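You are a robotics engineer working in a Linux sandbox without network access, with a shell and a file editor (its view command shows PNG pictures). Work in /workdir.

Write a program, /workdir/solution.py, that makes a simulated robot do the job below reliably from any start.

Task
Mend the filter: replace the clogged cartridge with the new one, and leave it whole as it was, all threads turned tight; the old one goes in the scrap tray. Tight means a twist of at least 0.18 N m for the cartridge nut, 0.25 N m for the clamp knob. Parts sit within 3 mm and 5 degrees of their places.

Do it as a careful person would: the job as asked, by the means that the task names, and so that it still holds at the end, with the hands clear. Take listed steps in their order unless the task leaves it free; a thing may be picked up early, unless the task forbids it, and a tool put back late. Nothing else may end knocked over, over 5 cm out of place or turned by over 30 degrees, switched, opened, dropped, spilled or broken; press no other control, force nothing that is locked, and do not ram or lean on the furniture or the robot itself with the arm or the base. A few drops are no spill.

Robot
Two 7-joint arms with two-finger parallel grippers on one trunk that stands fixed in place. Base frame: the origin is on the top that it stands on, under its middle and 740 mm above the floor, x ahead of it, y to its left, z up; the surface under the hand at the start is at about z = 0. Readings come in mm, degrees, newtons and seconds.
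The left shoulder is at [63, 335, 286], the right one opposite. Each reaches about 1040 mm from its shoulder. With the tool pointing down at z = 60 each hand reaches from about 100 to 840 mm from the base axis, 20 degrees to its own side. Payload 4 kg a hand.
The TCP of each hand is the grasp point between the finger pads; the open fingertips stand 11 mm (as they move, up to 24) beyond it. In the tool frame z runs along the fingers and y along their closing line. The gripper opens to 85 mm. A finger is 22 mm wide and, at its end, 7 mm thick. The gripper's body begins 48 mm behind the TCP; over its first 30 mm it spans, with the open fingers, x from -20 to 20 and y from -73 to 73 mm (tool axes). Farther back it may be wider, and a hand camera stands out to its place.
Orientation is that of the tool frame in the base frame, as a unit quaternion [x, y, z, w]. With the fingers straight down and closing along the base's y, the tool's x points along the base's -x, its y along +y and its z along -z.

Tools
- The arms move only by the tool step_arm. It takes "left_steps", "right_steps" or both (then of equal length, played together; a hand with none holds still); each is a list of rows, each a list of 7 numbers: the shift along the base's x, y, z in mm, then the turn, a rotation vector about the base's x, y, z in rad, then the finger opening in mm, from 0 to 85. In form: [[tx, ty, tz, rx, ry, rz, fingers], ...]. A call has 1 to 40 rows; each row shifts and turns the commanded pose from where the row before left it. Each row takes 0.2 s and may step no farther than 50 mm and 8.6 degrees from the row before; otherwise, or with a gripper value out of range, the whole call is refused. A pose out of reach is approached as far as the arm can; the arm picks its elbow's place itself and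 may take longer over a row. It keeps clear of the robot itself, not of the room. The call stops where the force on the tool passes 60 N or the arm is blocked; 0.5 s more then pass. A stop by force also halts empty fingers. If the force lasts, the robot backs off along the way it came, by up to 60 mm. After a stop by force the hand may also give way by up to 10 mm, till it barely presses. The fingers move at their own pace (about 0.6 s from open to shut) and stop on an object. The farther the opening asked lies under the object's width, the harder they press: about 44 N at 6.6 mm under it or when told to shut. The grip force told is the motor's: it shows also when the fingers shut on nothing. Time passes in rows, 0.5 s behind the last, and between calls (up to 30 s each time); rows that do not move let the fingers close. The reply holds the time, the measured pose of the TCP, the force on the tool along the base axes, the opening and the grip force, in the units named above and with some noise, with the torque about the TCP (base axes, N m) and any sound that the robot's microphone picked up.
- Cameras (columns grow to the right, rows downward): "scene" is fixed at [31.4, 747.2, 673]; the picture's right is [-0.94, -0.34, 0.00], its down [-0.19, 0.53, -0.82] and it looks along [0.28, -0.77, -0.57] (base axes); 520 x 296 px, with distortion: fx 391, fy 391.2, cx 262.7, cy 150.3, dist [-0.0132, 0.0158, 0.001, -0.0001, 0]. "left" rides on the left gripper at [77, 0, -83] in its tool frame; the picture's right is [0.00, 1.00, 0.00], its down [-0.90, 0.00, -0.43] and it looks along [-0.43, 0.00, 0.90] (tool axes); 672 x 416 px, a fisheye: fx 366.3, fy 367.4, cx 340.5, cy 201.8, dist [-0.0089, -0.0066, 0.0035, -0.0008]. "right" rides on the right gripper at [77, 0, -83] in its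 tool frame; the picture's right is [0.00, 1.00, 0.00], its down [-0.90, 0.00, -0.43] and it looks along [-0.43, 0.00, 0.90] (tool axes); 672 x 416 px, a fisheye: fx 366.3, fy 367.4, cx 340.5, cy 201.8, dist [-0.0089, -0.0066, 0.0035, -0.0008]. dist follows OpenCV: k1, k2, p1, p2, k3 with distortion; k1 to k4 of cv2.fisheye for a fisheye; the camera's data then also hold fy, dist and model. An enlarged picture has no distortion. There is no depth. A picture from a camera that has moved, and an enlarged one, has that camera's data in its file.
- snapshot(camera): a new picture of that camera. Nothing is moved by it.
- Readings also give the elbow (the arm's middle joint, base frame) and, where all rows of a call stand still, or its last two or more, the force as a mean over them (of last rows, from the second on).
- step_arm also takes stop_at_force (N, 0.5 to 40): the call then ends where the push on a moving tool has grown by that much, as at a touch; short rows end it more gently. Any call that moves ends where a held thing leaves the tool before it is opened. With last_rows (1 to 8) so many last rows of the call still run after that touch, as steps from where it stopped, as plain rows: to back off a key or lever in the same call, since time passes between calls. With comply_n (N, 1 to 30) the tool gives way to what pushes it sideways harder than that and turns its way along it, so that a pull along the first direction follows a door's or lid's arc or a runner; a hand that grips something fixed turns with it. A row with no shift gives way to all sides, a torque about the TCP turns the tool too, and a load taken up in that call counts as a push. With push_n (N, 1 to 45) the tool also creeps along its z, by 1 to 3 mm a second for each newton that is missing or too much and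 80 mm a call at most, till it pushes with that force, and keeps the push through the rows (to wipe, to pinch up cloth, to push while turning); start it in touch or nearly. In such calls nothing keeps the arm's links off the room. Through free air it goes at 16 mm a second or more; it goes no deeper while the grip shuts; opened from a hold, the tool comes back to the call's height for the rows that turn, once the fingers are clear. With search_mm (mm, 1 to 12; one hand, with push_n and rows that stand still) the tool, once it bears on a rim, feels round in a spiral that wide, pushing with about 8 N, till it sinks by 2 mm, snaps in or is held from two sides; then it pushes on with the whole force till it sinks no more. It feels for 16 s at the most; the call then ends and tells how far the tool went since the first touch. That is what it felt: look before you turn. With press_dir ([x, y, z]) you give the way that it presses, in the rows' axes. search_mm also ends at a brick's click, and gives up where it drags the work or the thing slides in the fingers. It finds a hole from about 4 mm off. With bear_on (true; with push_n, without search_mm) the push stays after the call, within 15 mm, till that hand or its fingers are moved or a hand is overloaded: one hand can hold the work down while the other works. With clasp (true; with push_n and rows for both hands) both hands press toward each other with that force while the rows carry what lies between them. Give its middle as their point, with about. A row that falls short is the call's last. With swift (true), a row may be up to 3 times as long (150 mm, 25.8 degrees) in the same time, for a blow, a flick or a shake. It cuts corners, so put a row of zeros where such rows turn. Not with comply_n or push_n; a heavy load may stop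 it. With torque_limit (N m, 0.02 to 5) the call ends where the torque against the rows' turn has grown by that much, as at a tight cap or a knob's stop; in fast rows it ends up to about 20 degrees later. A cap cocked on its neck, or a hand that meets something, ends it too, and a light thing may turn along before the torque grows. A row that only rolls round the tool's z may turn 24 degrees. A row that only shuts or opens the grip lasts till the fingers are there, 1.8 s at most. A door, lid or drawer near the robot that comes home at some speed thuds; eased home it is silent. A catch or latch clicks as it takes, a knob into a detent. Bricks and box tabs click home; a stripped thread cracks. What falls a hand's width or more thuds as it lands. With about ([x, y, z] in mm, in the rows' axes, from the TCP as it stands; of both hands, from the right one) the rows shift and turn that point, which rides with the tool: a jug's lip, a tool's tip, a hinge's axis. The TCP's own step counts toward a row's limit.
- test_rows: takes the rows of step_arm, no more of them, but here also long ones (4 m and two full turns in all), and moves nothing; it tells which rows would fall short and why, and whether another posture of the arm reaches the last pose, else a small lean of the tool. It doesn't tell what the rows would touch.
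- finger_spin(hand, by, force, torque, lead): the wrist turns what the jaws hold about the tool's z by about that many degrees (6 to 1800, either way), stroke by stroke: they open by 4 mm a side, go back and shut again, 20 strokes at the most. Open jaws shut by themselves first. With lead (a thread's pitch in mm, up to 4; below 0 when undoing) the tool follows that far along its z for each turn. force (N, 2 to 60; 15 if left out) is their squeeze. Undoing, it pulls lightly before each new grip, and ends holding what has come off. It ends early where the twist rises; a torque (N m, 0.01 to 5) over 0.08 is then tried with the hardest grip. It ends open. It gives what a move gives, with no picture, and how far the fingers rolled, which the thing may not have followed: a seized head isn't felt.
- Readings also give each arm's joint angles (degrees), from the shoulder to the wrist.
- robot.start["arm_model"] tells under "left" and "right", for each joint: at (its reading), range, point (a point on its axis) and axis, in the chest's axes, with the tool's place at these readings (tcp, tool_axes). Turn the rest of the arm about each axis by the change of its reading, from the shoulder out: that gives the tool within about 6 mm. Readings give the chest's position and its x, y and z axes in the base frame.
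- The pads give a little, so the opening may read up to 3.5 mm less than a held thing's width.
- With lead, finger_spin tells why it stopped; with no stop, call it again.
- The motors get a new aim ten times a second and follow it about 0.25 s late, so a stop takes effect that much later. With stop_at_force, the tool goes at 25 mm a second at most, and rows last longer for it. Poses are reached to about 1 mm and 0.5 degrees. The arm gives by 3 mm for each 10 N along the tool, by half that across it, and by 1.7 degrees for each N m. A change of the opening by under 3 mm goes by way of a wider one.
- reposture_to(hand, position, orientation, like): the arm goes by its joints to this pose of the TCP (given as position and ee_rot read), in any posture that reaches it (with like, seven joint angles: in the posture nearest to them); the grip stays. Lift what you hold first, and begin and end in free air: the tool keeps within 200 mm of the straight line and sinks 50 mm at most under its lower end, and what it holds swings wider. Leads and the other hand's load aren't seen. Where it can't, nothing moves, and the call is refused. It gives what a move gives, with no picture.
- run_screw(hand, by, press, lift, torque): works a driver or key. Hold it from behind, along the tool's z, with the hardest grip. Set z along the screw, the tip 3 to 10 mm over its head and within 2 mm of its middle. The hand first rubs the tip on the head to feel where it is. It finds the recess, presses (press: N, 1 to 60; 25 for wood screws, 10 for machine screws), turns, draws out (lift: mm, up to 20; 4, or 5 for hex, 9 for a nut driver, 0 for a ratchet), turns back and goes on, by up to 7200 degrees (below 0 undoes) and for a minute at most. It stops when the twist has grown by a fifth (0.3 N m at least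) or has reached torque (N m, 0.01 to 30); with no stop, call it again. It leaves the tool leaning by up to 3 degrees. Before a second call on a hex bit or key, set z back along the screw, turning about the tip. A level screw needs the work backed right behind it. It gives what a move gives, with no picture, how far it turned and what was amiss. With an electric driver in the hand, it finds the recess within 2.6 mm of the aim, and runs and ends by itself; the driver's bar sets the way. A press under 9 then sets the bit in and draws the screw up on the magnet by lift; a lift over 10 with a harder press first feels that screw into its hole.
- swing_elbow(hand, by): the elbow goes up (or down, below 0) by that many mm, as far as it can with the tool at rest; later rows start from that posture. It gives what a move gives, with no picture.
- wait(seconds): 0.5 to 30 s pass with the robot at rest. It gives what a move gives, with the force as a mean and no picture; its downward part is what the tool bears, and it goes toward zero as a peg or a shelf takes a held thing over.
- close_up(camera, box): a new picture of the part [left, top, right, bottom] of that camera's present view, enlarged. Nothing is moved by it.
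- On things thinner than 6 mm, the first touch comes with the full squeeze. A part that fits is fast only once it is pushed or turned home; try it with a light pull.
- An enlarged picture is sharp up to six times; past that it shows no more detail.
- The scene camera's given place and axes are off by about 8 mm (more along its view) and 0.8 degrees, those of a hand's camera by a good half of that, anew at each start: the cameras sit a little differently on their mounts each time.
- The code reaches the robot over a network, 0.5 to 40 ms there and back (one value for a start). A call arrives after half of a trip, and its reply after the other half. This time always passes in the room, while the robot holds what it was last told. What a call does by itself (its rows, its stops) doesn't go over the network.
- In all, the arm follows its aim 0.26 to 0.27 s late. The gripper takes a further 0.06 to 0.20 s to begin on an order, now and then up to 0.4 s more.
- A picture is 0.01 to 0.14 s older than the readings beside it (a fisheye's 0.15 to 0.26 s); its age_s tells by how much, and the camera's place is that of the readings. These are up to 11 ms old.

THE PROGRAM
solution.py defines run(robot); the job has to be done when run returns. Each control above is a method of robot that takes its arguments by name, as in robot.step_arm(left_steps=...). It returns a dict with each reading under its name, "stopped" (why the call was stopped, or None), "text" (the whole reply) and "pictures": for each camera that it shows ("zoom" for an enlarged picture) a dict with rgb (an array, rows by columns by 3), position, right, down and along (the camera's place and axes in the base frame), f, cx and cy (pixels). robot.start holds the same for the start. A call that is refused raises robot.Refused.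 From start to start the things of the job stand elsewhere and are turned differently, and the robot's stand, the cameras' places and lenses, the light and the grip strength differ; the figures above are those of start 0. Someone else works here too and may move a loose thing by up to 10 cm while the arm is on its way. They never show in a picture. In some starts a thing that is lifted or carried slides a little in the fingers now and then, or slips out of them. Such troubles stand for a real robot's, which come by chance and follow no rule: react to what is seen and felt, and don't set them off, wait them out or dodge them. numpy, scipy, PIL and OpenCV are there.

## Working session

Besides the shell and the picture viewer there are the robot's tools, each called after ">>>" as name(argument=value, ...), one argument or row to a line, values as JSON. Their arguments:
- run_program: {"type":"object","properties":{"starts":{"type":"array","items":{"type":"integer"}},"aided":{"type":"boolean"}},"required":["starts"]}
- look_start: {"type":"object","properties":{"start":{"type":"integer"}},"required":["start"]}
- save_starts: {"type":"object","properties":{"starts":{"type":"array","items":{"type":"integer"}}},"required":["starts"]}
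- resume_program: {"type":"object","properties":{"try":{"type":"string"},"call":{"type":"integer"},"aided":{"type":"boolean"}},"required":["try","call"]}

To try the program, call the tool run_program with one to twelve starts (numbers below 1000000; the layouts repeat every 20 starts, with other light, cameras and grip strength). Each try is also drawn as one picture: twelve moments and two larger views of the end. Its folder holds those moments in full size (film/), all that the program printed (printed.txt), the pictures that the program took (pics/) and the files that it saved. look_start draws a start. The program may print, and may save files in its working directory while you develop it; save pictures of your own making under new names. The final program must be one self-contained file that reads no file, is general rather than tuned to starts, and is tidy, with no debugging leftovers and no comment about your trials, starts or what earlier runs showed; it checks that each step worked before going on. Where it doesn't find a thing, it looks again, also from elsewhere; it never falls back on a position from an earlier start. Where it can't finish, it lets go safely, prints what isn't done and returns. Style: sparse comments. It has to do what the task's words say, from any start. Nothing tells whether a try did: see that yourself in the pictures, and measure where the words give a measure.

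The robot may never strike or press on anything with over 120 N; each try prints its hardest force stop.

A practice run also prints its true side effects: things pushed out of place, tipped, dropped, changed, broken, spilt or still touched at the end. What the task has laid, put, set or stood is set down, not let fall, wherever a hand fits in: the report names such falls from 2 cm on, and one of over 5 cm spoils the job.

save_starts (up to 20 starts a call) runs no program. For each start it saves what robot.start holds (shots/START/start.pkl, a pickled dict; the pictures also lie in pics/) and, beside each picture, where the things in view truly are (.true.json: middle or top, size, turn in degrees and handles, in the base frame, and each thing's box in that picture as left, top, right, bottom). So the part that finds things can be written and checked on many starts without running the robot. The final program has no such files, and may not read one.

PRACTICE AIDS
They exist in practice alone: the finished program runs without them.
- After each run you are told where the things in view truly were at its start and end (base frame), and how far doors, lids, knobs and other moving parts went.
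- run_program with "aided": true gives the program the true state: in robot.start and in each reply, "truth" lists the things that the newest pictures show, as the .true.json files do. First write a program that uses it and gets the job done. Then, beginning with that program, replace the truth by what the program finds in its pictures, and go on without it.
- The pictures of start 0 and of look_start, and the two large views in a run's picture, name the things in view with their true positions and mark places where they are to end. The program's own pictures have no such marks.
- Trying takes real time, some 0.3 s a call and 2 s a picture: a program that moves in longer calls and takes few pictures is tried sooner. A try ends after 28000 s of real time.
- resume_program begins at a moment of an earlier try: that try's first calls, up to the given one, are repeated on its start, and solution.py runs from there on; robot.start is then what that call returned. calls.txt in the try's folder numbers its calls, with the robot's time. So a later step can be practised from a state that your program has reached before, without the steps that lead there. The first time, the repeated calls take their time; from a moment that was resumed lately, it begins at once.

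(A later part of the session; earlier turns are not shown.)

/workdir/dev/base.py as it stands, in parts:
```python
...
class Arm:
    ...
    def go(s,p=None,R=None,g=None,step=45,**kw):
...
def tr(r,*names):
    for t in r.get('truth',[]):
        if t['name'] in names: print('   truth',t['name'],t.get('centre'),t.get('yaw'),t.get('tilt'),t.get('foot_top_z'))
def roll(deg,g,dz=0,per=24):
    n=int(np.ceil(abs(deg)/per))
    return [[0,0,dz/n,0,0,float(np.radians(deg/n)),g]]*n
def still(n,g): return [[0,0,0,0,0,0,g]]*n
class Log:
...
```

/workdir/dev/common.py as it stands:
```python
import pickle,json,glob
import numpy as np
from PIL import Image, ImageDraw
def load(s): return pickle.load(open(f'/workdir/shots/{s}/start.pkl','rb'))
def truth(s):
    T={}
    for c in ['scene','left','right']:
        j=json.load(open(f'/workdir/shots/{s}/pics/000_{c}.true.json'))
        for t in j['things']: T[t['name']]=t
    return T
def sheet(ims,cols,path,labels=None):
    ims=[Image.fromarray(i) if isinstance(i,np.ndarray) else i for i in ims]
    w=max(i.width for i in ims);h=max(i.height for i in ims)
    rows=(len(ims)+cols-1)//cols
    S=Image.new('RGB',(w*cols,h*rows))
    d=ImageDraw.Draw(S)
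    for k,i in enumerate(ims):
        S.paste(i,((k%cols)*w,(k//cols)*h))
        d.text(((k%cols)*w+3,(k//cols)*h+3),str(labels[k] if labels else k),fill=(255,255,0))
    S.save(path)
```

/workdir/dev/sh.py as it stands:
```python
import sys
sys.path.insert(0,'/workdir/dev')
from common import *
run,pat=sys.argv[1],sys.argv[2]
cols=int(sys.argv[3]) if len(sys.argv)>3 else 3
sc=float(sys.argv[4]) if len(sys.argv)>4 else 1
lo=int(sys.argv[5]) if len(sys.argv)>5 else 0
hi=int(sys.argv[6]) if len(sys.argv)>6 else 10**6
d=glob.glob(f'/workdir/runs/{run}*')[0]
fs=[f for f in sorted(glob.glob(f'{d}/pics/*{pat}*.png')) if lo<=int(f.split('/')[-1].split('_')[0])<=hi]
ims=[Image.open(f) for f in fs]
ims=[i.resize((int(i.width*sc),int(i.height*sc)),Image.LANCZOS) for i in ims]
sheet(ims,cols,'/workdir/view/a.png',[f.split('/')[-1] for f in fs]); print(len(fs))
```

```bash
cd /workdir; cat runs/007*/printed.txt; python3 dev/sh.py 007 '' 4 0.75 1
```

```text
1 step_a r 214.7 p [284.8, 200.0, 180.7] yaw 0.1 F [0.0, -0.4, -0.1] T [-0.03, 0.01, -0.01] w 38.9 gf 43.3 j7 83.2 ['right roll: [320.0, -100.0]']
2 step_a r 216.0 p [384.0, 89.2, 180.4] yaw -0.2 F [-0.2, 0.0, -0.2] T [0.01, -0.04, -0.01] w 38.9 gf 43.4 j7 92.8 ['right roll: [340.0, -90.0]']
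3 step_a r 217.3 p [384.5, 89.6, 34.8] yaw -0.3 F [-0.5, -0.5, -0.5] T [0.02, -0.02, -0.01] w 38.9 gf 42.7 j7 85.5 ['right roll: [350.0, -100.0]']
4 step_a r 218.6 p [385.1, 89.3, 27.2] yaw -0.3 F [0.0, -0.8, 1.2] T [-0.03, 0.01, -0.01] w 38.9 gf 42.8 j7 85.3 ['right roll: [350.0, -100.0]', "stopped in row 4 (right hand): the force on the tool changed by as much as was asked; the commanded pose now lies on the row's line, as far along as the tool got"]
5 step_a r 219.7 p [385.1, 89.3, 27.1] yaw -0.3 F [0.1, -0.19, 0.22] T [0.01, 0.0, -0.02] w 60.4 gf 0.0 j7 85.3 ['right roll: [350.0, -100.0]']
6 step_a r 221.2 p [385.2, 90.2, 189.9] yaw -0.3 F [-0.2, -0.1, 0.4] T [-0.01, 0.01, 0.02] w 60.4 gf 0.0 j7 93.3 ['right roll: [340.0, -90.0]']
7 step_a r 222.6 p [285.3, 199.7, 189.5] yaw -0.3 F [-0.8, 0.4, -0.9] T [0.01, 0.02, -0.01] w 60.4 gf 0.1 j7 83.8 ['right roll: [320.0, -100.0]']
8 step_a r 223.5 p [285.4, 200.2, 143.9] yaw -0.3 F [-0.5, 0.5, -0.8] T [-0.01, -0.01, -0.02] w 60.4 gf 0.2 j7 81.5 ['right roll: [320.0, -100.0]']
9 step_a r 224.6 p [285.3, 200.1, 144.1] yaw -0.3 F [-0.03, -0.22, 0.21] T [0.03, 0.02, -0.04] w 35.9 gf 42.2 j7 81.4 ['right roll: [320.0, -100.0]']
10 step_a r 225.8 p [285.0, 199.7, 262.6] yaw -0.3 F [0.2, -0.1, -1.7] T [-0.03, -0.01, -0.03] w 35.9 gf 41.9 j7 87.0 ['right roll: [290.0, -90.0]']
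11 test_rows right hand would fall short: row 1 (row 1: joint 4 at its end (1 is at the shoulder); short by 32.0 mm and 0.0 degrees; no clear posture reaches the last pose from here; it does with the tool turned by [30.0, 0.0, 0.0] degrees about the base axes)
12 test_rows right hand would fall short: row 1 (row 1: joint 4 at its end (1 is at the shoulder); short by 40.0 mm and 0.0 degrees; no clear posture reaches the last pose from here; it does with the tool turned by [30.0, 0.0, 0.0] degrees about the base axes)
13 test_rows every row is in reach
14 step_a r 227.6 p [400.5, -20.5, 262.1] yaw -0.3 F [0.2, -0.3, -1.0] T [-0.01, 0.0, 0.03] w 35.9 gf 41.9 j7 101.6 ['right roll: [320.0, -90.0]']
15 step_a r 229.7 p [401.1, -19.1, 117.6] yaw -0.3 F [-0.1, 0.5, -0.4] T [0.03, 0.01, 0.01] w 35.9 gf 42.2 j7 92.8 ['right roll: [360.0, -90.0]']
16 step_a r 230.9 p [401.3, -18.9, 110.1] yaw -0.2 F [0.4, 0.0, 0.7] T [0.0, 0.0, 0.0] w 35.9 gf 42.4 j7 92.4 ['right roll: [360.0, -90.0]', "stopped in row 4 (right hand): the force on the tool changed by as much as was asked; the commanded pose now lies on the row's line, as far along as the tool got"]
17 step_a r 232.9 p [399.7, -19.9, 110.7] yaw -0.3 F [0.09, -0.05, 0.0] T [-0.01, 0.01, 0.0] w 60.1 gf 0.0 j7 92.3 ['right roll: [360.0, -90.0]']
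18 step_a r 233.8 p [399.1, -21.1, 190.1] yaw -0.3 F [0.8, 0.0, 0.3] T [0.0, -0.01, 0.0] w 60.1 gf 0.1 j7 97.7 ['right roll: [360.0, -90.0]']
19 step_a r 236.3 p [284.5, 199.4, 192.4] yaw -0.3 F [0.6, 0.5, -0.5] T [-0.02, 0.01, -0.01] w 45.1 gf 0.0 j7 83.8 ['right roll: [320.0, -100.0]']
20 step_a r 238.1 p [282.9, 200.4, 120.1] yaw -0.2 F [0.1, -0.1, -0.3] T [0.0, 0.0, -0.02] w 45.1 gf 0.1 j7 80.2 ['right roll: [320.0, -100.0]']
22 step_a r 242.6 p [283.2, 199.6, 119.1] yaw 89.8 F [-1.1, 0.7, 0.1] T [-0.02, 0.04, -0.02] w 45.1 gf 0.0 j7 -121.3 ['right roll: [60.0, -360.0]']
23 step_a r 243.5 p [284.9, 199.8, 119.1] yaw 89.8 F [1.76, 0.71, 0.07] T [0.03, 0.07, -0.01] w 30.0 gf 37.2 j7 -121.4 ['right roll: [60.0, -360.0]']
24 step_a r 248.6 p [284.5, 199.5, 120.7] yaw 45.0 F [2.7, 0.0, 0.9] T [0.08, -0.11, 0.06] w 30.0 gf 38.1 j7 123.1 ['right roll: [360.0, -60.0]']
25 step_a r 249.7 p [284.5, 199.5, 120.7] yaw 45.0 F [2.78, 2.08, -3.59] T [0.01, -0.2, 0.04] w 30.0 gf 37.5 j7 123.2 ['right roll: [360.0, -60.0]']
   truth cartridge nut [285.0, 200.0, 100.0] -135.0 0 [91.0, 109.0]
27 step_a r 255.9 p [283.9, 199.4, 119.7] yaw 89.7 F [-0.6, 0.4, 0.2] T [0.04, -0.02, 0.01] w 41.6 gf 0.1 j7 -120.7 ['right roll: [60.0, -360.0]']
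28 step_a r 257.1 p [284.6, 199.5, 119.9] yaw 89.8 F [1.01, 0.87, -0.33] T [0.03, -0.1, 0.01] w 28.6 gf 36.2 j7 -120.7 ['right roll: [60.0, -360.0]']
29 step_a r 262.2 p [284.5, 199.7, 121.3] yaw 44.9 F [2.5, 0.3, 0.6] T [0.08, -0.16, -0.03] w 28.6 gf 36.1 j7 126.8 ['right roll: [360.0, -50.0]']
30 step_a r 263.3 p [284.4, 199.7, 121.3] yaw 44.9 F [2.94, 1.98, -4.45] T [0.03, -0.06, -0.02] w 28.6 gf 36.3 j7 126.8 ['right roll: [360.0, -50.0]']
   truth cartridge nut [285.0, 200.0, 101.0] 180.0 0 [92.0, 110.0]
32 step_a r 269.4 p [283.5, 199.2, 121.4] yaw 89.7 F [0.0, 0.4, 0.2] T [-0.05, 0.01, 0.03] w 41.9 gf 0.2 j7 -119.0 ['right roll: [60.0, -360.0]']
33 step_a r 270.6 p [284.6, 198.9, 121.6] yaw 89.7 F [1.38, 0.41, 0.08] T [0.0, -0.04, -0.04] w 30.3 gf 38.3 j7 -119.0 ['right roll: [60.0, -360.0]']
34 step_a r 275.6 p [284.4, 199.4, 123.0] yaw 44.9 F [1.8, -0.1, -0.5] T [0.08, -0.14, -0.03] w 30.3 gf 37.8 j7 122.4 ['right roll: [360.0, -60.0]']
35 step_a r 276.8 p [284.5, 199.4, 123.0] yaw 44.8 F [3.27, 2.35, -5.36] T [0.05, -0.15, -0.04] w 30.3 gf 37.6 j7 122.4 ['right roll: [360.0, -60.0]']
   truth cartridge nut [285.0, 200.0, 103.0] 135.0 0 [94.0, 112.0]
37 step_a r 282.9 p [282.8, 198.9, 123.3] yaw 89.9 F [0.3, -0.2, -0.1] T [0.0, -0.04, -0.03] w 41.8 gf 0.0 j7 -124.4 ['right roll: [60.0, -360.0]']
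38 step_a r 283.8 p [284.7, 199.3, 123.6] yaw 89.9 F [1.22, 0.46, 0.84] T [-0.02, -0.07, -0.02] w 28.8 gf 36.2 j7 -124.5 ['right roll: [60.0, -360.0]']
39 step_a r 289.0 p [284.5, 199.5, 125.1] yaw 45.0 F [1.7, 0.8, 0.9] T [0.03, -0.19, 0.06] w 28.8 gf 36.5 j7 124.5 ['right roll: [360.0, -60.0]']
40 step_a r 290.1 p [284.5, 199.5, 125.1] yaw 45.0 F [3.09, 2.39, -3.32] T [0.12, -0.18, 0.01] w 28.8 gf 36.1 j7 124.6 ['right roll: [360.0, -60.0]']
   truth cartridge nut [285.0, 200.0, 104.0] 90.0 0 [95.0, 113.0]
42 step_a r 296.1 p [282.8, 199.8, 123.9] yaw 89.8 F [0.6, -0.5, -0.3] T [0.02, 0.01, 0.02] w 42.2 gf 0.0 j7 -121.9 ['right roll: [60.0, -360.0]']
43 step_a r 297.2 p [284.8, 198.9, 124.0] yaw 89.7 F [1.2, 0.3, -0.01] T [0.04, -0.08, -0.03] w 29.9 gf 38.3 j7 -121.8 ['right roll: [60.0, -360.0]']
44 step_a r 302.3 p [284.1, 199.6, 125.6] yaw 44.8 F [0.4, -0.4, -0.6] T [0.09, -0.11, 0.0] w 29.9 gf 37.7 j7 123.3 ['right roll: [360.0, -60.0]']
45 step_a r 303.4 p [284.1, 199.6, 125.7] yaw 44.7 F [2.63, 2.5, -3.45] T [0.09, -0.12, 0.01] w 29.9 gf 38.0 j7 123.3 ['right roll: [360.0, -60.0]']
   truth cartridge nut [285.0, 200.0, 106.0] 45.0 0 [97.0, 115.0]
47 step_a r 309.3 p [282.7, 199.3, 126.1] yaw 89.8 F [0.3, -0.6, 0.5] T [0.0, 0.0, 0.04] w 41.8 gf 0.1 j7 -121.8 ['right roll: [60.0, -360.0]']
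48 step_a r 310.4 p [285.1, 199.1, 126.0] yaw 89.7 F [1.54, 0.36, -0.12] T [-0.01, -0.16, -0.01] w 28.7 gf 36.4 j7 -121.8 ['right roll: [60.0, -360.0]']
49 step_a r 315.6 p [284.3, 199.4, 127.7] yaw 45.0 F [2.2, 0.0, -1.1] T [0.18, -0.06, -0.06] w 28.7 gf 36.3 j7 123.4 ['right roll: [360.0, -60.0]']
50 step_a r 316.8 p [284.3, 199.3, 127.7] yaw 45.0 F [2.97, 1.87, -5.4] T [0.08, -0.04, -0.01] w 28.7 gf 36.9 j7 123.4 ['right roll: [360.0, -60.0]']
   truth cartridge nut [285.0, 200.0, 107.0] 0.0 0 [98.0, 116.0]
52 step_a r 323.4 p [283.9, 199.4, 126.9] yaw 89.8 F [0.6, 0.4, 0.6] T [-0.01, -0.03, 0.04] w 42.0 gf 0.0 j7 -121.9 ['right roll: [60.0, -360.0]']
53 step_a r 324.6 p [284.7, 199.3, 127.3] yaw 89.7 F [1.22, 0.31, 0.02] T [0.01, -0.05, 0.0] w 30.2 gf 38.2 j7 -121.9 ['right roll: [60.0, -360.0]']
54 step_a r 329.6 p [284.3, 199.8, 128.6] yaw 45.3 F [1.2, 0.0, 0.9] T [0.02, -0.06, 0.0] w 30.2 gf 37.7 j7 124.7 ['right roll: [360.0, -60.0]']
55 step_a r 330.9 p [283.7, 199.9, 130.5] yaw 45.0 F [0.6, 0.21, -0.35] T [-0.04, 0.0, 0.01] w 30.2 gf 38.3 j7 124.7 ['right roll: [360.0, -60.0]']
   truth cartridge nut [284.0, 200.0, 111.0] -45.0 0 [101.0, 120.0]
57 step_a r 332.8 p [282.9, 199.4, 135.5] yaw 45.0 F [0.02, 0.02, -0.2] T [-0.01, -0.01, -0.01] w 30.2 gf 37.8 j7 124.7 ['right roll: [360.0, -60.0]']
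58 step_a r 334.6 p [286.0, 199.5, 184.6] yaw -0.2 F [-0.3, 0.1, -0.1] T [0.01, -0.02, -0.04] w 30.2 gf 37.8 j7 85.8 ['right roll: [320.0, -100.0]']
   truth cartridge nut [287.0, 200.0, 165.0] -90.0 0 [155.0, 174.0]
62 step_a r 336.0 p [401.0, 169.0, 184.6] yaw -0.2 F [-0.9, 0.6, -0.5] T [0.0, 0.0, -0.01] w 30.2 gf 38.6 j7 99.7 ['right roll: [310.0, -80.0]']
63 step_a r 337.3 p [399.8, 170.1, 37.4] yaw -0.1 F [-0.1, -1.2, -0.7] T [0.06, -0.02, 0.03] w 30.2 gf 38.0 j7 93.9 ['right roll: [330.0, -90.0]']
64 step_a r 338.6 p [400.2, 169.6, 29.1] yaw -0.2 F [0.6, -0.2, 0.0] T [0.0, 0.0, -0.02] w 30.2 gf 38.0 j7 93.8 ['right roll: [330.0, -90.0]', "stopped in row 4 (right hand): the force on the tool changed by as much as was asked; the commanded pose now lies on the row's line, as far along as the tool got"]
65 step_a r 339.7 p [400.2, 169.7, 29.0] yaw -0.2 F [-0.37, -0.14, 0.19] T [0.02, 0.04, 0.04] w 59.5 gf 0.1 j7 93.8 ['right roll: [330.0, -90.0]']
66 step_a r 340.7 p [400.2, 169.9, 89.7] yaw -0.2 F [0.8, -0.8, -0.3] T [0.02, 0.01, -0.02] w 59.5 gf 0.0 j7 96.0 ['right roll: [330.0, -80.0]']
   truth cartridge nut [401.0, 170.0, 9.0] -90.0 0 [0.0, 18.0]
68 step_a r 341.9 p [400.3, 170.0, 190.4] yaw -0.2 F [-0.1, 0.1, 0.0] T [0.0, -0.01, -0.01] w 59.5 gf 0.0 j7 99.8 ['right roll: [310.0, -80.0]']
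69 step_a r 343.0 p [286.1, 199.3, 190.1] yaw -0.2 F [0.4, -0.5, -0.5] T [0.03, 0.02, -0.01] w 70.6 gf 0.1 j7 86.6 ['right roll: [320.0, -100.0]']
72 step_a r 344.0 p [286.2, 199.9, 110.0] yaw -0.2 F [0.5, 0.2, 0.4] T [0.02, -0.02, 0.02] w 70.6 gf 0.0 j7 83.0 ['right roll: [320.0, -100.0]']
73 step_a r 346.0 p [286.0, 200.5, 94.9] yaw -0.2 F [0.0, -0.4, 0.9] T [0.0, 0.02, 0.01] w 70.6 gf 0.1 j7 82.4 ['right roll: [320.0, -100.0]', "stopped in row 7 (right hand): the force on the tool changed by as much as was asked; the commanded pose now lies on the row's line, as far along as the tool got"]
14
```

View /workdir/view/a.png

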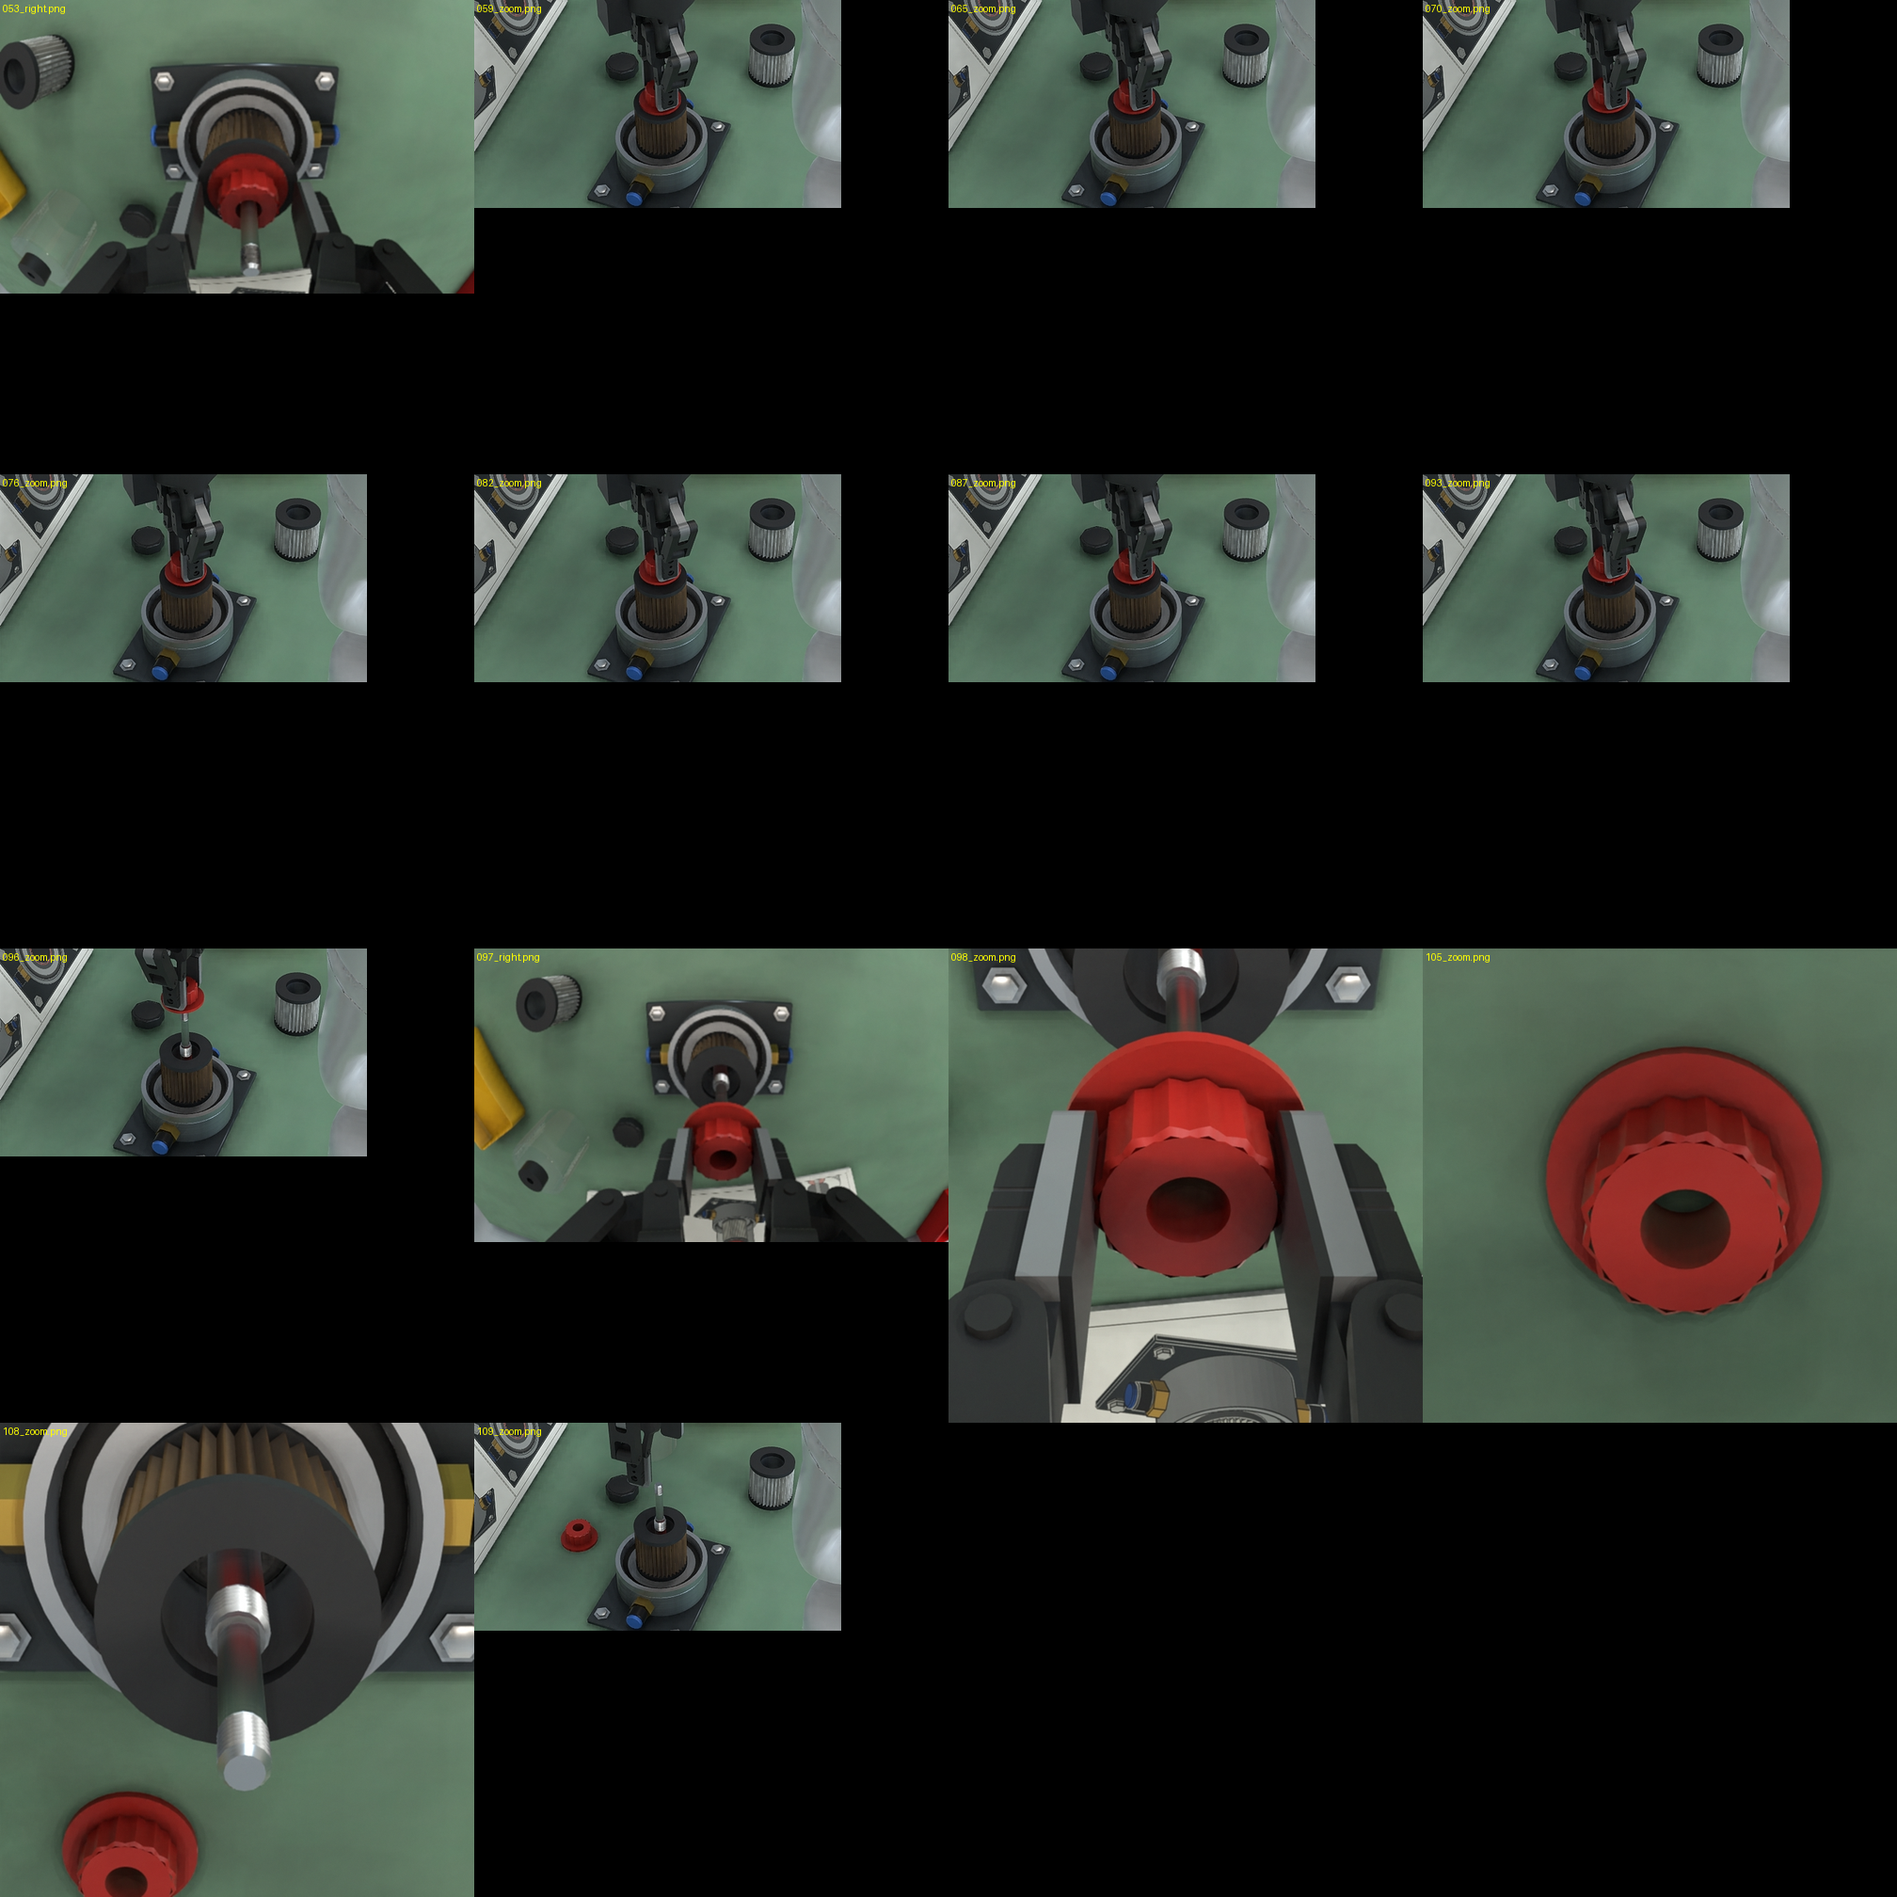

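```bash
cd /workdir; tail -2 runs/007_start0/calls.txt; cat >> dev/base.py <<'E'
def exact(a,p,n=3,tol=0.35):
    a.go(p)
    for i in range(n):
        e=np.array(p)-a.last[a.h+'_position']
        if np.abs(e).max()<tol: break
        a.p=np.array(a.last[a.h+'_position']); a.go(p)
E
cat dev/base.py > solution.py; cat >> solution.py <<'E'
def run(robot):
    robot=Log(robot)
    S=lambda rows,**k: robot.step_arm(right_steps=rows,**k)
    a=Arm(robot,'right'); a.g=70
    F=np.array([285,200.])
    Z=lambda *n: tr(robot.close_up(camera='scene',box=[200,165,270,265]),*n)
    exact(a,[*F,98.5]); a.go(g=45); robot.snapshot(camera='right')
    a.go([*F,220]); tr(robot.snapshot(camera='right'),'clogged cartridge')
    a.go([285,-100,220]); a.go([328,-177,120]); a.go([328,-177,76]); a.go([328,-177,55],stop_at_force=4,step=5); a.go(g=75); a.go([328,-177,160]);
    tr(robot.snapshot(camera='right'),'clogged cartridge')
    a.go([300,-100,220]);a.go([*F,200]); robot.close_up(camera='right',box=[270,100,430,260]); Z()
    a.go([217,23,200]); a.go([217,23,100]);  exact(a,[217,23,64]); a.go(g=45); a.go([217,23,220]); exact(a,[*F,215]);  tr(robot.snapshot(camera='right'),'new cartridge')
    exact(a,[*F,112]); a.go([*F,92],stop_at_force=6,step=3); Z('new cartridge'); a.go(g=70); a.go([*F,190]); Z('new cartridge')
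    a.go([401,170,190],g=50); a.go([401,170,60]); exact(a,[401,170,29]); a.go(g=20); a.go([401,170,180]); exact(a,[*F,178]); 
    exact(a,[*F,140]); a.go([*F,120],stop_at_force=4,step=3); Z('cartridge nut')
    r=S(roll(45,20)); 
    for i in range(9):
        r=S([[0,0,-1.0,0,0,0,20]] if i==0 else still(1,20))
        r=S(roll(-315,20,-1.53),torque_limit=0.12); 
        if r['stopped']: break
        tr(r,'cartridge nut')
        r=S(still(2,42)+roll(315,42))
    Z('cartridge nut')
E
```

```text
92 344.0 s step_arm
93 346.0 s step_arm
```

>>> resume_program(
  try="007_start0",
  call=93,
  aided=true,
)

```text
start 0: the program ran to its end; ended at 472 s after 77 calls; force stops 0; side effects: vf nut is still touched; picture: runs/008_start0/film.png
truly, at the start (base frame, mm): new cartridge middle [217.0, 23.0, 28.0], turned 171.0 degrees; filter cover middle [285.0, 200.0, 85.0], turned -90.0 degrees; cartridge nut middle [285.0, 200.0, 98.0], turned -90.0 degrees; clamp knob middle [285.0, 200.0, 147.0], turned -90.0 degrees; clogged cartridge middle [285.0, 200.0, 62.0], turned -90.0 degrees; scrap top [328.0, -177.0, 4.0], turned -64.0 degrees; scrap tray middle [328.0, -177.0, 20.0], turned -64.0 degrees; leaflet middle [583.0, 206.0, 133.0], turned -83.0 degrees
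truly, at the end (base frame, mm): new cartridge middle [166.0, 96.0, 28.0], turned 172.0 degrees; filter cover middle [400.0, -20.0, 51.0], turned -90.0 degrees; cartridge nut middle [285.0, 200.0, 98.0], turned -48.0 degrees; clamp knob middle [384.0, 90.0, 11.0], turned -134.0 degrees; clogged cartridge middle [328.0, -177.0, 32.0], turned -90.0 degrees; scrap top [328.0, -177.0, 4.0], turned -64.0 degrees; leaflet middle [583.0, 206.0, 133.0], turned -83.0 degrees; scrap tray middle [328.0, -177.0, 20.0], turned -64.0 degrees
, 126.0] yaw 44.8 F [-0.15, 0.59, -0.25] T [0.04, 0.02, 0.04] w 30.0 gf 37.9 j7 124.2 ['right roll: [360.0, -60.0]']
64 step_a r 424.2 p [285.1, 200.6, 124.4] yaw 89.7 F [-2.4, -2.6, 0.5] T [0.08, 0.06, 0.04] w 30.0 gf 37.6 j7 -119.5 ['right roll: [60.0, -360.0]']
   truth cartridge nut [285.0, 200.0, 104.0] 88.0 0 [95.0, 113.0]
65 step_a r 430.0 p [285.4, 201.0, 124.5] yaw 44.9 F [-0.2, 0.1, 0.7] T [0.0, -0.01, 0.0] w 41.4 gf 0.1 j7 122.9 ['right roll: [360.0, -60.0]']
66 step_a r 431.4 p [285.8, 200.8, 125.7] yaw 44.9 F [0.42, -0.34, -0.04] T [0.01, -0.04, -0.01] w 29.3 gf 36.8 j7 122.9 ['right roll: [360.0, -60.0]']
67 step_a r 436.5 p [285.0, 201.0, 124.4] yaw 89.7 F [-2.9, -1.2, 0.6] T [0.13, 0.09, 0.01] w 29.3 gf 36.8 j7 -125.6 ['right roll: [60.0, -360.0]']
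   truth cartridge nut [285.0, 200.0, 102.0] 133.0 0 [93.0, 111.0]
68 step_a r 442.5 p [286.3, 200.6, 123.9] yaw 45.2 F [-0.6, -0.6, 0.6] T [-0.01, 0.0, 0.01] w 41.9 gf 0.1 j7 121.8 ['right roll: [360.0, -60.0]']
69 step_a r 443.4 p [285.4, 200.5, 123.6] yaw 45.2 F [-0.22, 0.2, -0.03] T [-0.04, 0.0, -0.01] w 30.1 gf 37.7 j7 121.7 ['right roll: [360.0, -60.0]']
70 step_a r 448.6 p [285.0, 200.7, 122.1] yaw 89.8 F [-0.9, -1.6, -0.4] T [-0.06, 0.04, 0.05] w 30.1 gf 37.9 j7 -124.7 ['right roll: [60.0, -360.0]']
   truth cartridge nut [285.0, 200.0, 101.0] 178.0 0 [92.0, 110.0]
71 step_a r 454.4 p [286.3, 200.3, 122.7] yaw 44.9 F [0.0, -0.3, 0.3] T [-0.02, 0.02, 0.02] w 43.0 gf 0.1 j7 124.1 ['right roll: [360.0, -60.0]']
72 step_a r 455.3 p [285.0, 200.4, 122.2] yaw 44.9 F [-0.27, 0.29, 0.09] T [0.01, 0.05, -0.01] w 28.9 gf 36.8 j7 124.0 ['right roll: [360.0, -60.0]']
73 step_a r 460.5 p [284.9, 200.3, 120.8] yaw 89.7 F [-2.7, -3.0, 0.2] T [0.08, 0.11, -0.01] w 28.9 gf 36.4 j7 -125.7 ['right roll: [60.0, -360.0]']
   truth cartridge nut [285.0, 200.0, 99.0] -137.0 0 [90.0, 108.0]
74 step_a r 466.4 p [285.4, 200.0, 120.0] yaw 45.0 F [0.6, -0.3, -0.4] T [0.08, -0.01, -0.01] w 42.1 gf 0.0 j7 120.9 ['right roll: [360.0, -60.0]']
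75 step_a r 467.6 p [285.4, 200.5, 120.4] yaw 45.2 F [-0.66, 0.39, 0.25] T [-0.12, -0.07, -0.01] w 29.8 gf 37.9 j7 120.9 ['right roll: [360.0, -60.0]']
76 step_a r 472.3 p [284.3, 200.4, 119.1] yaw 133.5 F [-1.0, 0.2, -0.8] T [-0.05, -0.04, -0.15] w 29.8 gf 37.7 j7 -91.8 ['right roll: [100.0, -320.0]', 'stopped in row 14 (right hand): the torque grew by the amount asked; the commanded pose is now the measured one']
   truth cartridge nut [285.0, 200.0, 98.0] -48.0 0 [89.0, 107.0]
```

```bash
cd /workdir; cat runs/008*/printed.txt | cut -c1-210; python3 dev/sh.py 008 '' 4 0.7 1
```

```text
1 step_a r 342.5 p [284.7, 199.9, 98.5] yaw 0.0 F [0.5, -0.1, -0.3] T [0.05, 0.04, -0.02] w 70.6 gf 0.0 j7 86.2 ['right roll: [320.0, -100.0]']
2 step_a r 343.7 p [284.7, 199.9, 98.7] yaw 0.0 F [0.0, 0.23, 0.23] T [0.03, -0.01, 0.0] w 54.0 gf 35.6 j7 86.3 ['right roll: [320.0, -100.0]']
4 step_a r 344.9 p [284.0, 199.7, 220.7] yaw -0.1 F [-0.6, -0.3, -0.9] T [-0.01, -0.04, -0.02] w 54.0 gf 35.1 j7 91.3 ['right roll: [300.0, -90.0]']
   truth clogged cartridge [284.0, 200.0, 184.0] -90.0 0 [156.0, 211.0]
6 step_a r 347.7 p [285.4, -101.1, 220.1] yaw 0.0 F [-0.5, 0.5, -1.0] T [0.02, -0.01, -0.03] w 54.0 gf 35.5 j7 111.0 ['right roll: [310.0, -120.0]']
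7 step_a r 348.9 p [328.7, -177.6, 119.1] yaw 0.0 F [-1.2, -0.9, -0.1] T [-0.02, 0.01, 0.01] w 54.0 gf 35.4 j7 111.8 ['right roll: [360.0, -110.0]']
8 step_a r 349.7 p [327.9, -178.2, 76.0] yaw 0.0 F [-0.2, 0.5, 0.6] T [-0.02, 0.01, 0.01] w 54.0 gf 35.3 j7 103.8 ['right roll: [360.0, -100.0]']
9 step_a r 350.9 p [328.1, -177.1, 68.4] yaw 0.0 F [-0.2, 0.1, 0.7] T [-0.02, -0.03, 0.01] w 54.0 gf 35.0 j7 102.5 ['right roll: [360.0, -100.0]', "stopped in row 4 (right hand): the force on the tool changed b
10 step_a r 352.9 p [327.3, -177.4, 68.2] yaw 0.0 F [-0.32, -0.07, 0.21] T [-0.04, -0.02, 0.03] w 75.0 gf 0.0 j7 102.3 ['right roll: [360.0, -100.0]']
11 step_a r 354.0 p [326.9, -177.7, 160.3] yaw -0.1 F [0.6, -0.7, -0.7] T [-0.01, 0.06, -0.02] w 75.0 gf 0.1 j7 118.1 ['right roll: [330.0, -110.0]']
   truth clogged cartridge [328.0, -177.0, 32.0] -90.0 0 [4.0, 59.0]
13 step_a r 355.2 p [299.0, -100.4, 220.2] yaw -0.1 F [0.4, 0.1, -0.1] T [0.01, 0.03, 0.0] w 75.0 gf 0.1 j7 111.3 ['right roll: [310.0, -120.0]']
14 step_a r 357.3 p [283.7, 199.1, 198.1] yaw 0.0 F [0.3, 0.6, -0.3] T [0.04, 0.02, -0.01] w 75.0 gf 0.1 j7 90.4 ['right roll: [310.0, -100.0]']
17 step_a r 358.9 p [216.4, 21.7, 200.0] yaw 0.0 F [0.1, 0.6, 0.0] T [-0.03, 0.0, 0.02] w 75.0 gf 0.0 j7 86.3 ['right roll: [330.0, -130.0]']
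18 step_a r 360.1 p [217.0, 22.7, 98.9] yaw -0.1 F [-0.1, 0.2, 0.6] T [-0.05, 0.01, 0.0] w 75.0 gf 0.0 j7 76.9 ['right roll: [340.0, -130.0]']
19 step_a r 360.8 p [216.8, 22.5, 63.3] yaw -0.1 F [-0.6, -0.5, -0.2] T [0.03, -0.01, 0.03] w 75.0 gf 0.1 j7 73.0 ['right roll: [340.0, -130.0]']
20 step_a r 361.6 p [217.6, 22.9, 64.2] yaw -0.1 F [-0.1, -0.5, -0.4] T [0.01, 0.03, 0.0] w 75.0 gf 0.1 j7 73.1 ['right roll: [340.0, -130.0]']
21 step_a r 362.3 p [217.6, 22.9, 64.0] yaw -0.1 F [-0.4, -0.8, 0.3] T [0.02, 0.02, 0.02] w 75.0 gf 0.0 j7 73.1 ['right roll: [340.0, -130.0]']
22 step_a r 363.1 p [216.0, 23.5, 64.2] yaw 0.0 F [0.2, 0.1, -0.6] T [-0.02, 0.0, -0.01] w 75.0 gf 0.1 j7 72.9 ['right roll: [340.0, -130.0]']
23 step_a r 364.2 p [216.0, 23.6, 64.2] yaw -0.1 F [-0.05, -0.23, 0.1] T [-0.01, 0.01, 0.05] w 44.7 gf 0.1 j7 72.9 ['right roll: [340.0, -130.0]']
24 step_a r 365.5 p [215.9, 23.3, 221.2] yaw -0.1 F [0.6, 0.3, -0.6] T [0.01, 0.0, -0.04] w 44.7 gf 0.0 j7 87.3 ['right roll: [290.0, -130.0]']
25 step_a r 367.2 p [283.9, 199.6, 214.6] yaw -0.1 F [-0.3, -0.1, 0.8] T [-0.01, -0.02, 0.01] w 44.7 gf 0.0 j7 91.0 ['right roll: [310.0, -90.0]']
26 step_a r 368.0 p [285.0, 199.9, 215.7] yaw -0.1 F [-0.1, -0.5, 0.1] T [0.04, -0.01, 0.01] w 44.7 gf 0.1 j7 91.2 ['right roll: [310.0, -90.0]']
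27 step_a r 368.7 p [284.5, 201.0, 214.8] yaw 0.0 F [0.5, 0.2, -1.0] T [0.03, 0.05, 0.01] w 44.7 gf 0.1 j7 91.1 ['right roll: [310.0, -90.0]']
28 step_a r 369.4 p [285.0, 199.9, 215.5] yaw -0.1 F [0.1, -0.6, 1.0] T [-0.01, 0.02, -0.05] w 44.7 gf 0.1 j7 91.2 ['right roll: [310.0, -90.0]']
   truth new cartridge [166.0, 96.0, 28.0] 172.0 0 [0.0, 55.0]
30 step_a r 370.6 p [285.5, 201.2, 112.2] yaw -0.1 F [0.6, 0.6, 0.5] T [0.0, -0.02, 0.01] w 44.7 gf 0.0 j7 87.5 ['right roll: [320.0, -100.0]']
31 step_a r 371.4 p [285.1, 200.0, 112.5] yaw -0.1 F [0.8, -0.1, -0.4] T [-0.02, 0.0, 0.0] w 44.7 gf 0.0 j7 87.4 ['right roll: [320.0, -100.0]']
32 step_a r 372.1 p [285.2, 199.9, 111.5] yaw -0.1 F [0.2, 0.0, 0.4] T [0.01, -0.05, 0.01] w 44.7 gf 0.1 j7 87.3 ['right roll: [320.0, -100.0]']
33 step_a r 372.9 p [285.0, 199.6, 112.4] yaw -0.1 F [0.3, -0.9, -1.1] T [-0.01, 0.01, -0.01] w 44.7 gf 0.0 j7 87.4 ['right roll: [320.0, -100.0]']
34 step_a r 375.1 p [284.9, 198.9, 94.7] yaw -0.1 F [0.5, -1.0, 0.7] T [0.03, 0.02, 0.02] w 44.7 gf 0.2 j7 86.7 ['right roll: [320.0, -100.0]', "stopped in row 7 (right hand): the force on the tool changed by a
   truth new cartridge [166.0, 96.0, 28.0] 172.0 0 [0.0, 55.0]
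36 step_a r 376.3 p [284.8, 198.9, 94.7] yaw 0.0 F [0.15, -0.37, 0.56] T [0.0, 0.0, -0.01] w 70.1 gf 0.0 j7 86.7 ['right roll: [320.0, -100.0]']
37 step_a r 377.4 p [284.7, 198.6, 189.9] yaw -0.1 F [-0.7, 1.0, -0.7] T [-0.01, 0.0, 0.02] w 70.1 gf 0.1 j7 90.5 ['right roll: [320.0, -100.0]']
   truth new cartridge [166.0, 96.0, 28.0] 172.0 0 [0.0, 55.0]
39 step_a r 378.7 p [401.2, 169.0, 188.9] yaw -0.1 F [0.6, 0.1, -0.1] T [0.02, -0.02, -0.02] w 49.8 gf 0.2 j7 104.1 ['right roll: [310.0, -80.0]']
40 step_a r 379.9 p [399.8, 171.3, 60.2] yaw -0.1 F [0.3, -1.0, -0.5] T [-0.03, -0.02, 0.03] w 49.8 gf 0.1 j7 99.1 ['right roll: [330.0, -80.0]']
41 step_a r 380.6 p [400.0, 170.9, 30.1] yaw -0.1 F [0.6, 0.5, 0.0] T [-0.02, 0.0, -0.02] w 49.8 gf 0.1 j7 98.3 ['right roll: [330.0, -90.0]']
42 step_a r 381.4 p [401.1, 169.8, 28.0] yaw -0.1 F [0.0, 0.1, 0.0] T [0.0, -0.01, -0.02] w 49.8 gf 0.1 j7 98.4 ['right roll: [330.0, -90.0]']
43 step_a r 382.1 p [401.1, 169.8, 28.9] yaw -0.1 F [0.2, -0.1, -0.1] T [0.01, 0.03, 0.02] w 49.8 gf 0.1 j7 98.4 ['right roll: [330.0, -90.0]']
44 step_a r 383.2 p [401.1, 169.8, 28.9] yaw -0.1 F [0.06, -0.07, -0.17] T [0.01, 0.0, -0.03] w 30.2 gf 38.8 j7 98.4 ['right roll: [330.0, -90.0]']
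45 step_a r 384.6 p [401.5, 169.4, 180.5] yaw -0.1 F [-0.5, -0.3, -1.2] T [-0.02, -0.04, 0.0] w 30.2 gf 38.8 j7 103.9 ['right roll: [310.0, -80.0]']
46 step_a r 385.7 p [285.1, 199.0, 178.2] yaw -0.1 F [0.9, -0.1, -0.1] T [0.05, 0.01, 0.01] w 30.2 gf 38.7 j7 89.9 ['right roll: [320.0, -100.0]']
47 step_a r 386.5 p [284.7, 201.0, 178.1] yaw -0.1 F [0.3, 0.9, 0.3] T [0.0, 0.01, -0.05] w 30.2 gf 39.0 j7 90.0 ['right roll: [320.0, -100.0]']
48 step_a r 387.2 p [286.1, 199.4, 178.4] yaw 0.0 F [-0.3, -0.1, 0.3] T [-0.01, 0.02, -0.01] w 30.2 gf 39.1 j7 90.1 ['right roll: [320.0, -100.0]']
49 step_a r 387.9 p [284.8, 199.9, 177.2] yaw -0.1 F [0.9, 0.1, -0.2] T [0.04, 0.03, 0.01] w 30.2 gf 39.1 j7 90.0 ['right roll: [320.0, -100.0]']
50 step_a r 388.7 p [284.0, 200.0, 140.4] yaw 0.0 F [-0.5, -0.7, -0.5] T [-0.01, 0.0, 0.0] w 30.2 gf 38.7 j7 88.5 ['right roll: [320.0, -100.0]']
51 step_a r 389.4 p [285.1, 199.7, 139.2] yaw -0.1 F [0.2, 0.0, -0.8] T [0.01, -0.02, 0.01] w 30.2 gf 38.8 j7 88.6 ['right roll: [320.0, -100.0]']
52 step_a r 390.2 p [285.0, 200.0, 140.4] yaw -0.1 F [-0.9, -0.1, -1.0] T [0.01, 0.01, 0.04] w 30.2 gf 39.3 j7 88.6 ['right roll: [320.0, -100.0]']
53 step_a r 390.9 p [285.0, 200.0, 140.4] yaw -0.1 F [-0.2, 0.1, -0.6] T [-0.01, 0.01, -0.01] w 30.2 gf 38.8 j7 88.6 ['right roll: [320.0, -100.0]']
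54 step_a r 392.5 p [285.2, 200.0, 129.4] yaw -0.1 F [-0.9, 0.2, -0.6] T [0.1, 0.14, -0.02] w 30.2 gf 38.9 j7 88.3 ['right roll: [320.0, -100.0]', "stopped in row 5 (right hand): the force on the tool changed b
   truth cartridge nut [285.0, 200.0, 110.0] -91.0 0 [101.0, 119.0]
56 step_a r 393.6 p [285.3, 200.4, 129.6] yaw 45.0 F [-0.8, 0.0, -1.3] T [0.01, -0.11, 0.03] w 30.2 gf 38.9 j7 120.4 ['right roll: [360.0, -60.0]']
57 step_a r 394.4 p [285.6, 200.5, 129.8] yaw 45.0 F [-0.6, 0.0, -0.1] T [0.02, 0.02, 0.01] w 30.2 gf 38.6 j7 120.3 ['right roll: [360.0, -60.0]']
58 step_a r 399.4 p [284.8, 200.5, 127.2] yaw 89.8 F [-3.6, -0.2, -4.2] T [0.1, 0.03, 0.0] w 30.2 gf 38.7 j7 -121.5 ['right roll: [60.0, -360.0]']
   truth cartridge nut [285.0, 200.0, 107.0] -3.0 0 [98.0, 116.0]
59 step_a r 406.0 p [285.7, 200.3, 128.5] yaw 45.0 F [-0.6, 1.0, 0.0] T [0.01, 0.01, -0.05] w 42.5 gf 0.0 j7 126.6 ['right roll: [360.0, -50.0]']
60 step_a r 407.2 p [285.5, 200.8, 128.3] yaw 44.9 F [-0.67, 1.49, -0.04] T [0.08, 0.02, 0.01] w 29.2 gf 36.9 j7 126.5 ['right roll: [360.0, -50.0]']
61 step_a r 412.4 p [285.0, 200.8, 126.7] yaw 89.6 F [-2.3, -1.8, -0.5] T [0.08, 0.07, -0.04] w 29.2 gf 36.8 j7 -123.7 ['right roll: [60.0, -360.0]']
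   truth cartridge nut [285.0, 200.0, 106.0] 43.0 0 [96.0, 115.0]
62 step_a r 418.1 p [285.7, 199.9, 126.1] yaw 45.3 F [0.3, -0.2, -1.0] T [0.02, 0.03, -0.03] w 42.0 gf 0.1 j7 124.6 ['right roll: [360.0, -60.0]']
63 step_a r 419.1 p [285.4, 200.4, 126.0] yaw 44.8 F [-0.15, 0.59, -0.25] T [0.04, 0.02, 0.04] w 30.0 gf 37.9 j7 124.2 ['right roll: [360.0, -60.0]']
64 step_a r 424.2 p [285.1, 200.6, 124.4] yaw 89.7 F [-2.4, -2.6, 0.5] T [0.08, 0.06, 0.04] w 30.0 gf 37.6 j7 -119.5 ['right roll: [60.0, -360.0]']
   truth cartridge nut [285.0, 200.0, 104.0] 88.0 0 [95.0, 113.0]
65 step_a r 430.0 p [285.4, 201.0, 124.5] yaw 44.9 F [-0.2, 0.1, 0.7] T [0.0, -0.01, 0.0] w 41.4 gf 0.1 j7 122.9 ['right roll: [360.0, -60.0]']
66 step_a r 431.4 p [285.8, 200.8, 125.7] yaw 44.9 F [0.42, -0.34, -0.04] T [0.01, -0.04, -0.01] w 29.3 gf 36.8 j7 122.9 ['right roll: [360.0, -60.0]']
67 step_a r 436.5 p [285.0, 201.0, 124.4] yaw 89.7 F [-2.9, -1.2, 0.6] T [0.13, 0.09, 0.01] w 29.3 gf 36.8 j7 -125.6 ['right roll: [60.0, -360.0]']
   truth cartridge nut [285.0, 200.0, 102.0] 133.0 0 [93.0, 111.0]
68 step_a r 442.5 p [286.3, 200.6, 123.9] yaw 45.2 F [-0.6, -0.6, 0.6] T [-0.01, 0.0, 0.01] w 41.9 gf 0.1 j7 121.8 ['right roll: [360.0, -60.0]']
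69 step_a r 443.4 p [285.4, 200.5, 123.6] yaw 45.2 F [-0.22, 0.2, -0.03] T [-0.04, 0.0, -0.01] w 30.1 gf 37.7 j7 121.7 ['right roll: [360.0, -60.0]']
70 step_a r 448.6 p [285.0, 200.7, 122.1] yaw 89.8 F [-0.9, -1.6, -0.4] T [-0.06, 0.04, 0.05] w 30.1 gf 37.9 j7 -124.7 ['right roll: [60.0, -360.0]']
   truth cartridge nut [285.0, 200.0, 101.0] 178.0 0 [92.0, 110.0]
71 step_a r 454.4 p [286.3, 200.3, 122.7] yaw 44.9 F [0.0, -0.3, 0.3] T [-0.02, 0.02, 0.02] w 43.0 gf 0.1 j7 124.1 ['right roll: [360.0, -60.0]']
72 step_a r 455.3 p [285.0, 200.4, 122.2] yaw 44.9 F [-0.27, 0.29, 0.09] T [0.01, 0.05, -0.01] w 28.9 gf 36.8 j7 124.0 ['right roll: [360.0, -60.0]']
73 step_a r 460.5 p [284.9, 200.3, 120.8] yaw 89.7 F [-2.7, -3.0, 0.2] T [0.08, 0.11, -0.01] w 28.9 gf 36.4 j7 -125.7 ['right roll: [60.0, -360.0]']
   truth cartridge nut [285.0, 200.0, 99.0] -137.0 0 [90.0, 108.0]
74 step_a r 466.4 p [285.4, 200.0, 120.0] yaw 45.0 F [0.6, -0.3, -0.4] T [0.08, -0.01, -0.01] w 42.1 gf 0.0 j7 120.9 ['right roll: [360.0, -60.0]']
75 step_a r 467.6 p [285.4, 200.5, 120.4] yaw 45.2 F [-0.66, 0.39, 0.25] T [-0.12, -0.07, -0.01] w 29.8 gf 37.9 j7 120.9 ['right roll: [360.0, -60.0]']
76 step_a r 472.3 p [284.3, 200.4, 119.1] yaw 133.5 F [-1.0, 0.2, -0.8] T [-0.05, -0.04, -0.15] w 29.8 gf 37.7 j7 -91.8 ['right roll: [100.0, -320.0]', 'stopped in row 14 (right hand): the torque grew by the am
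   truth cartridge nut [285.0, 200.0, 98.0] -48.0 0 [89.0, 107.0]
10
```

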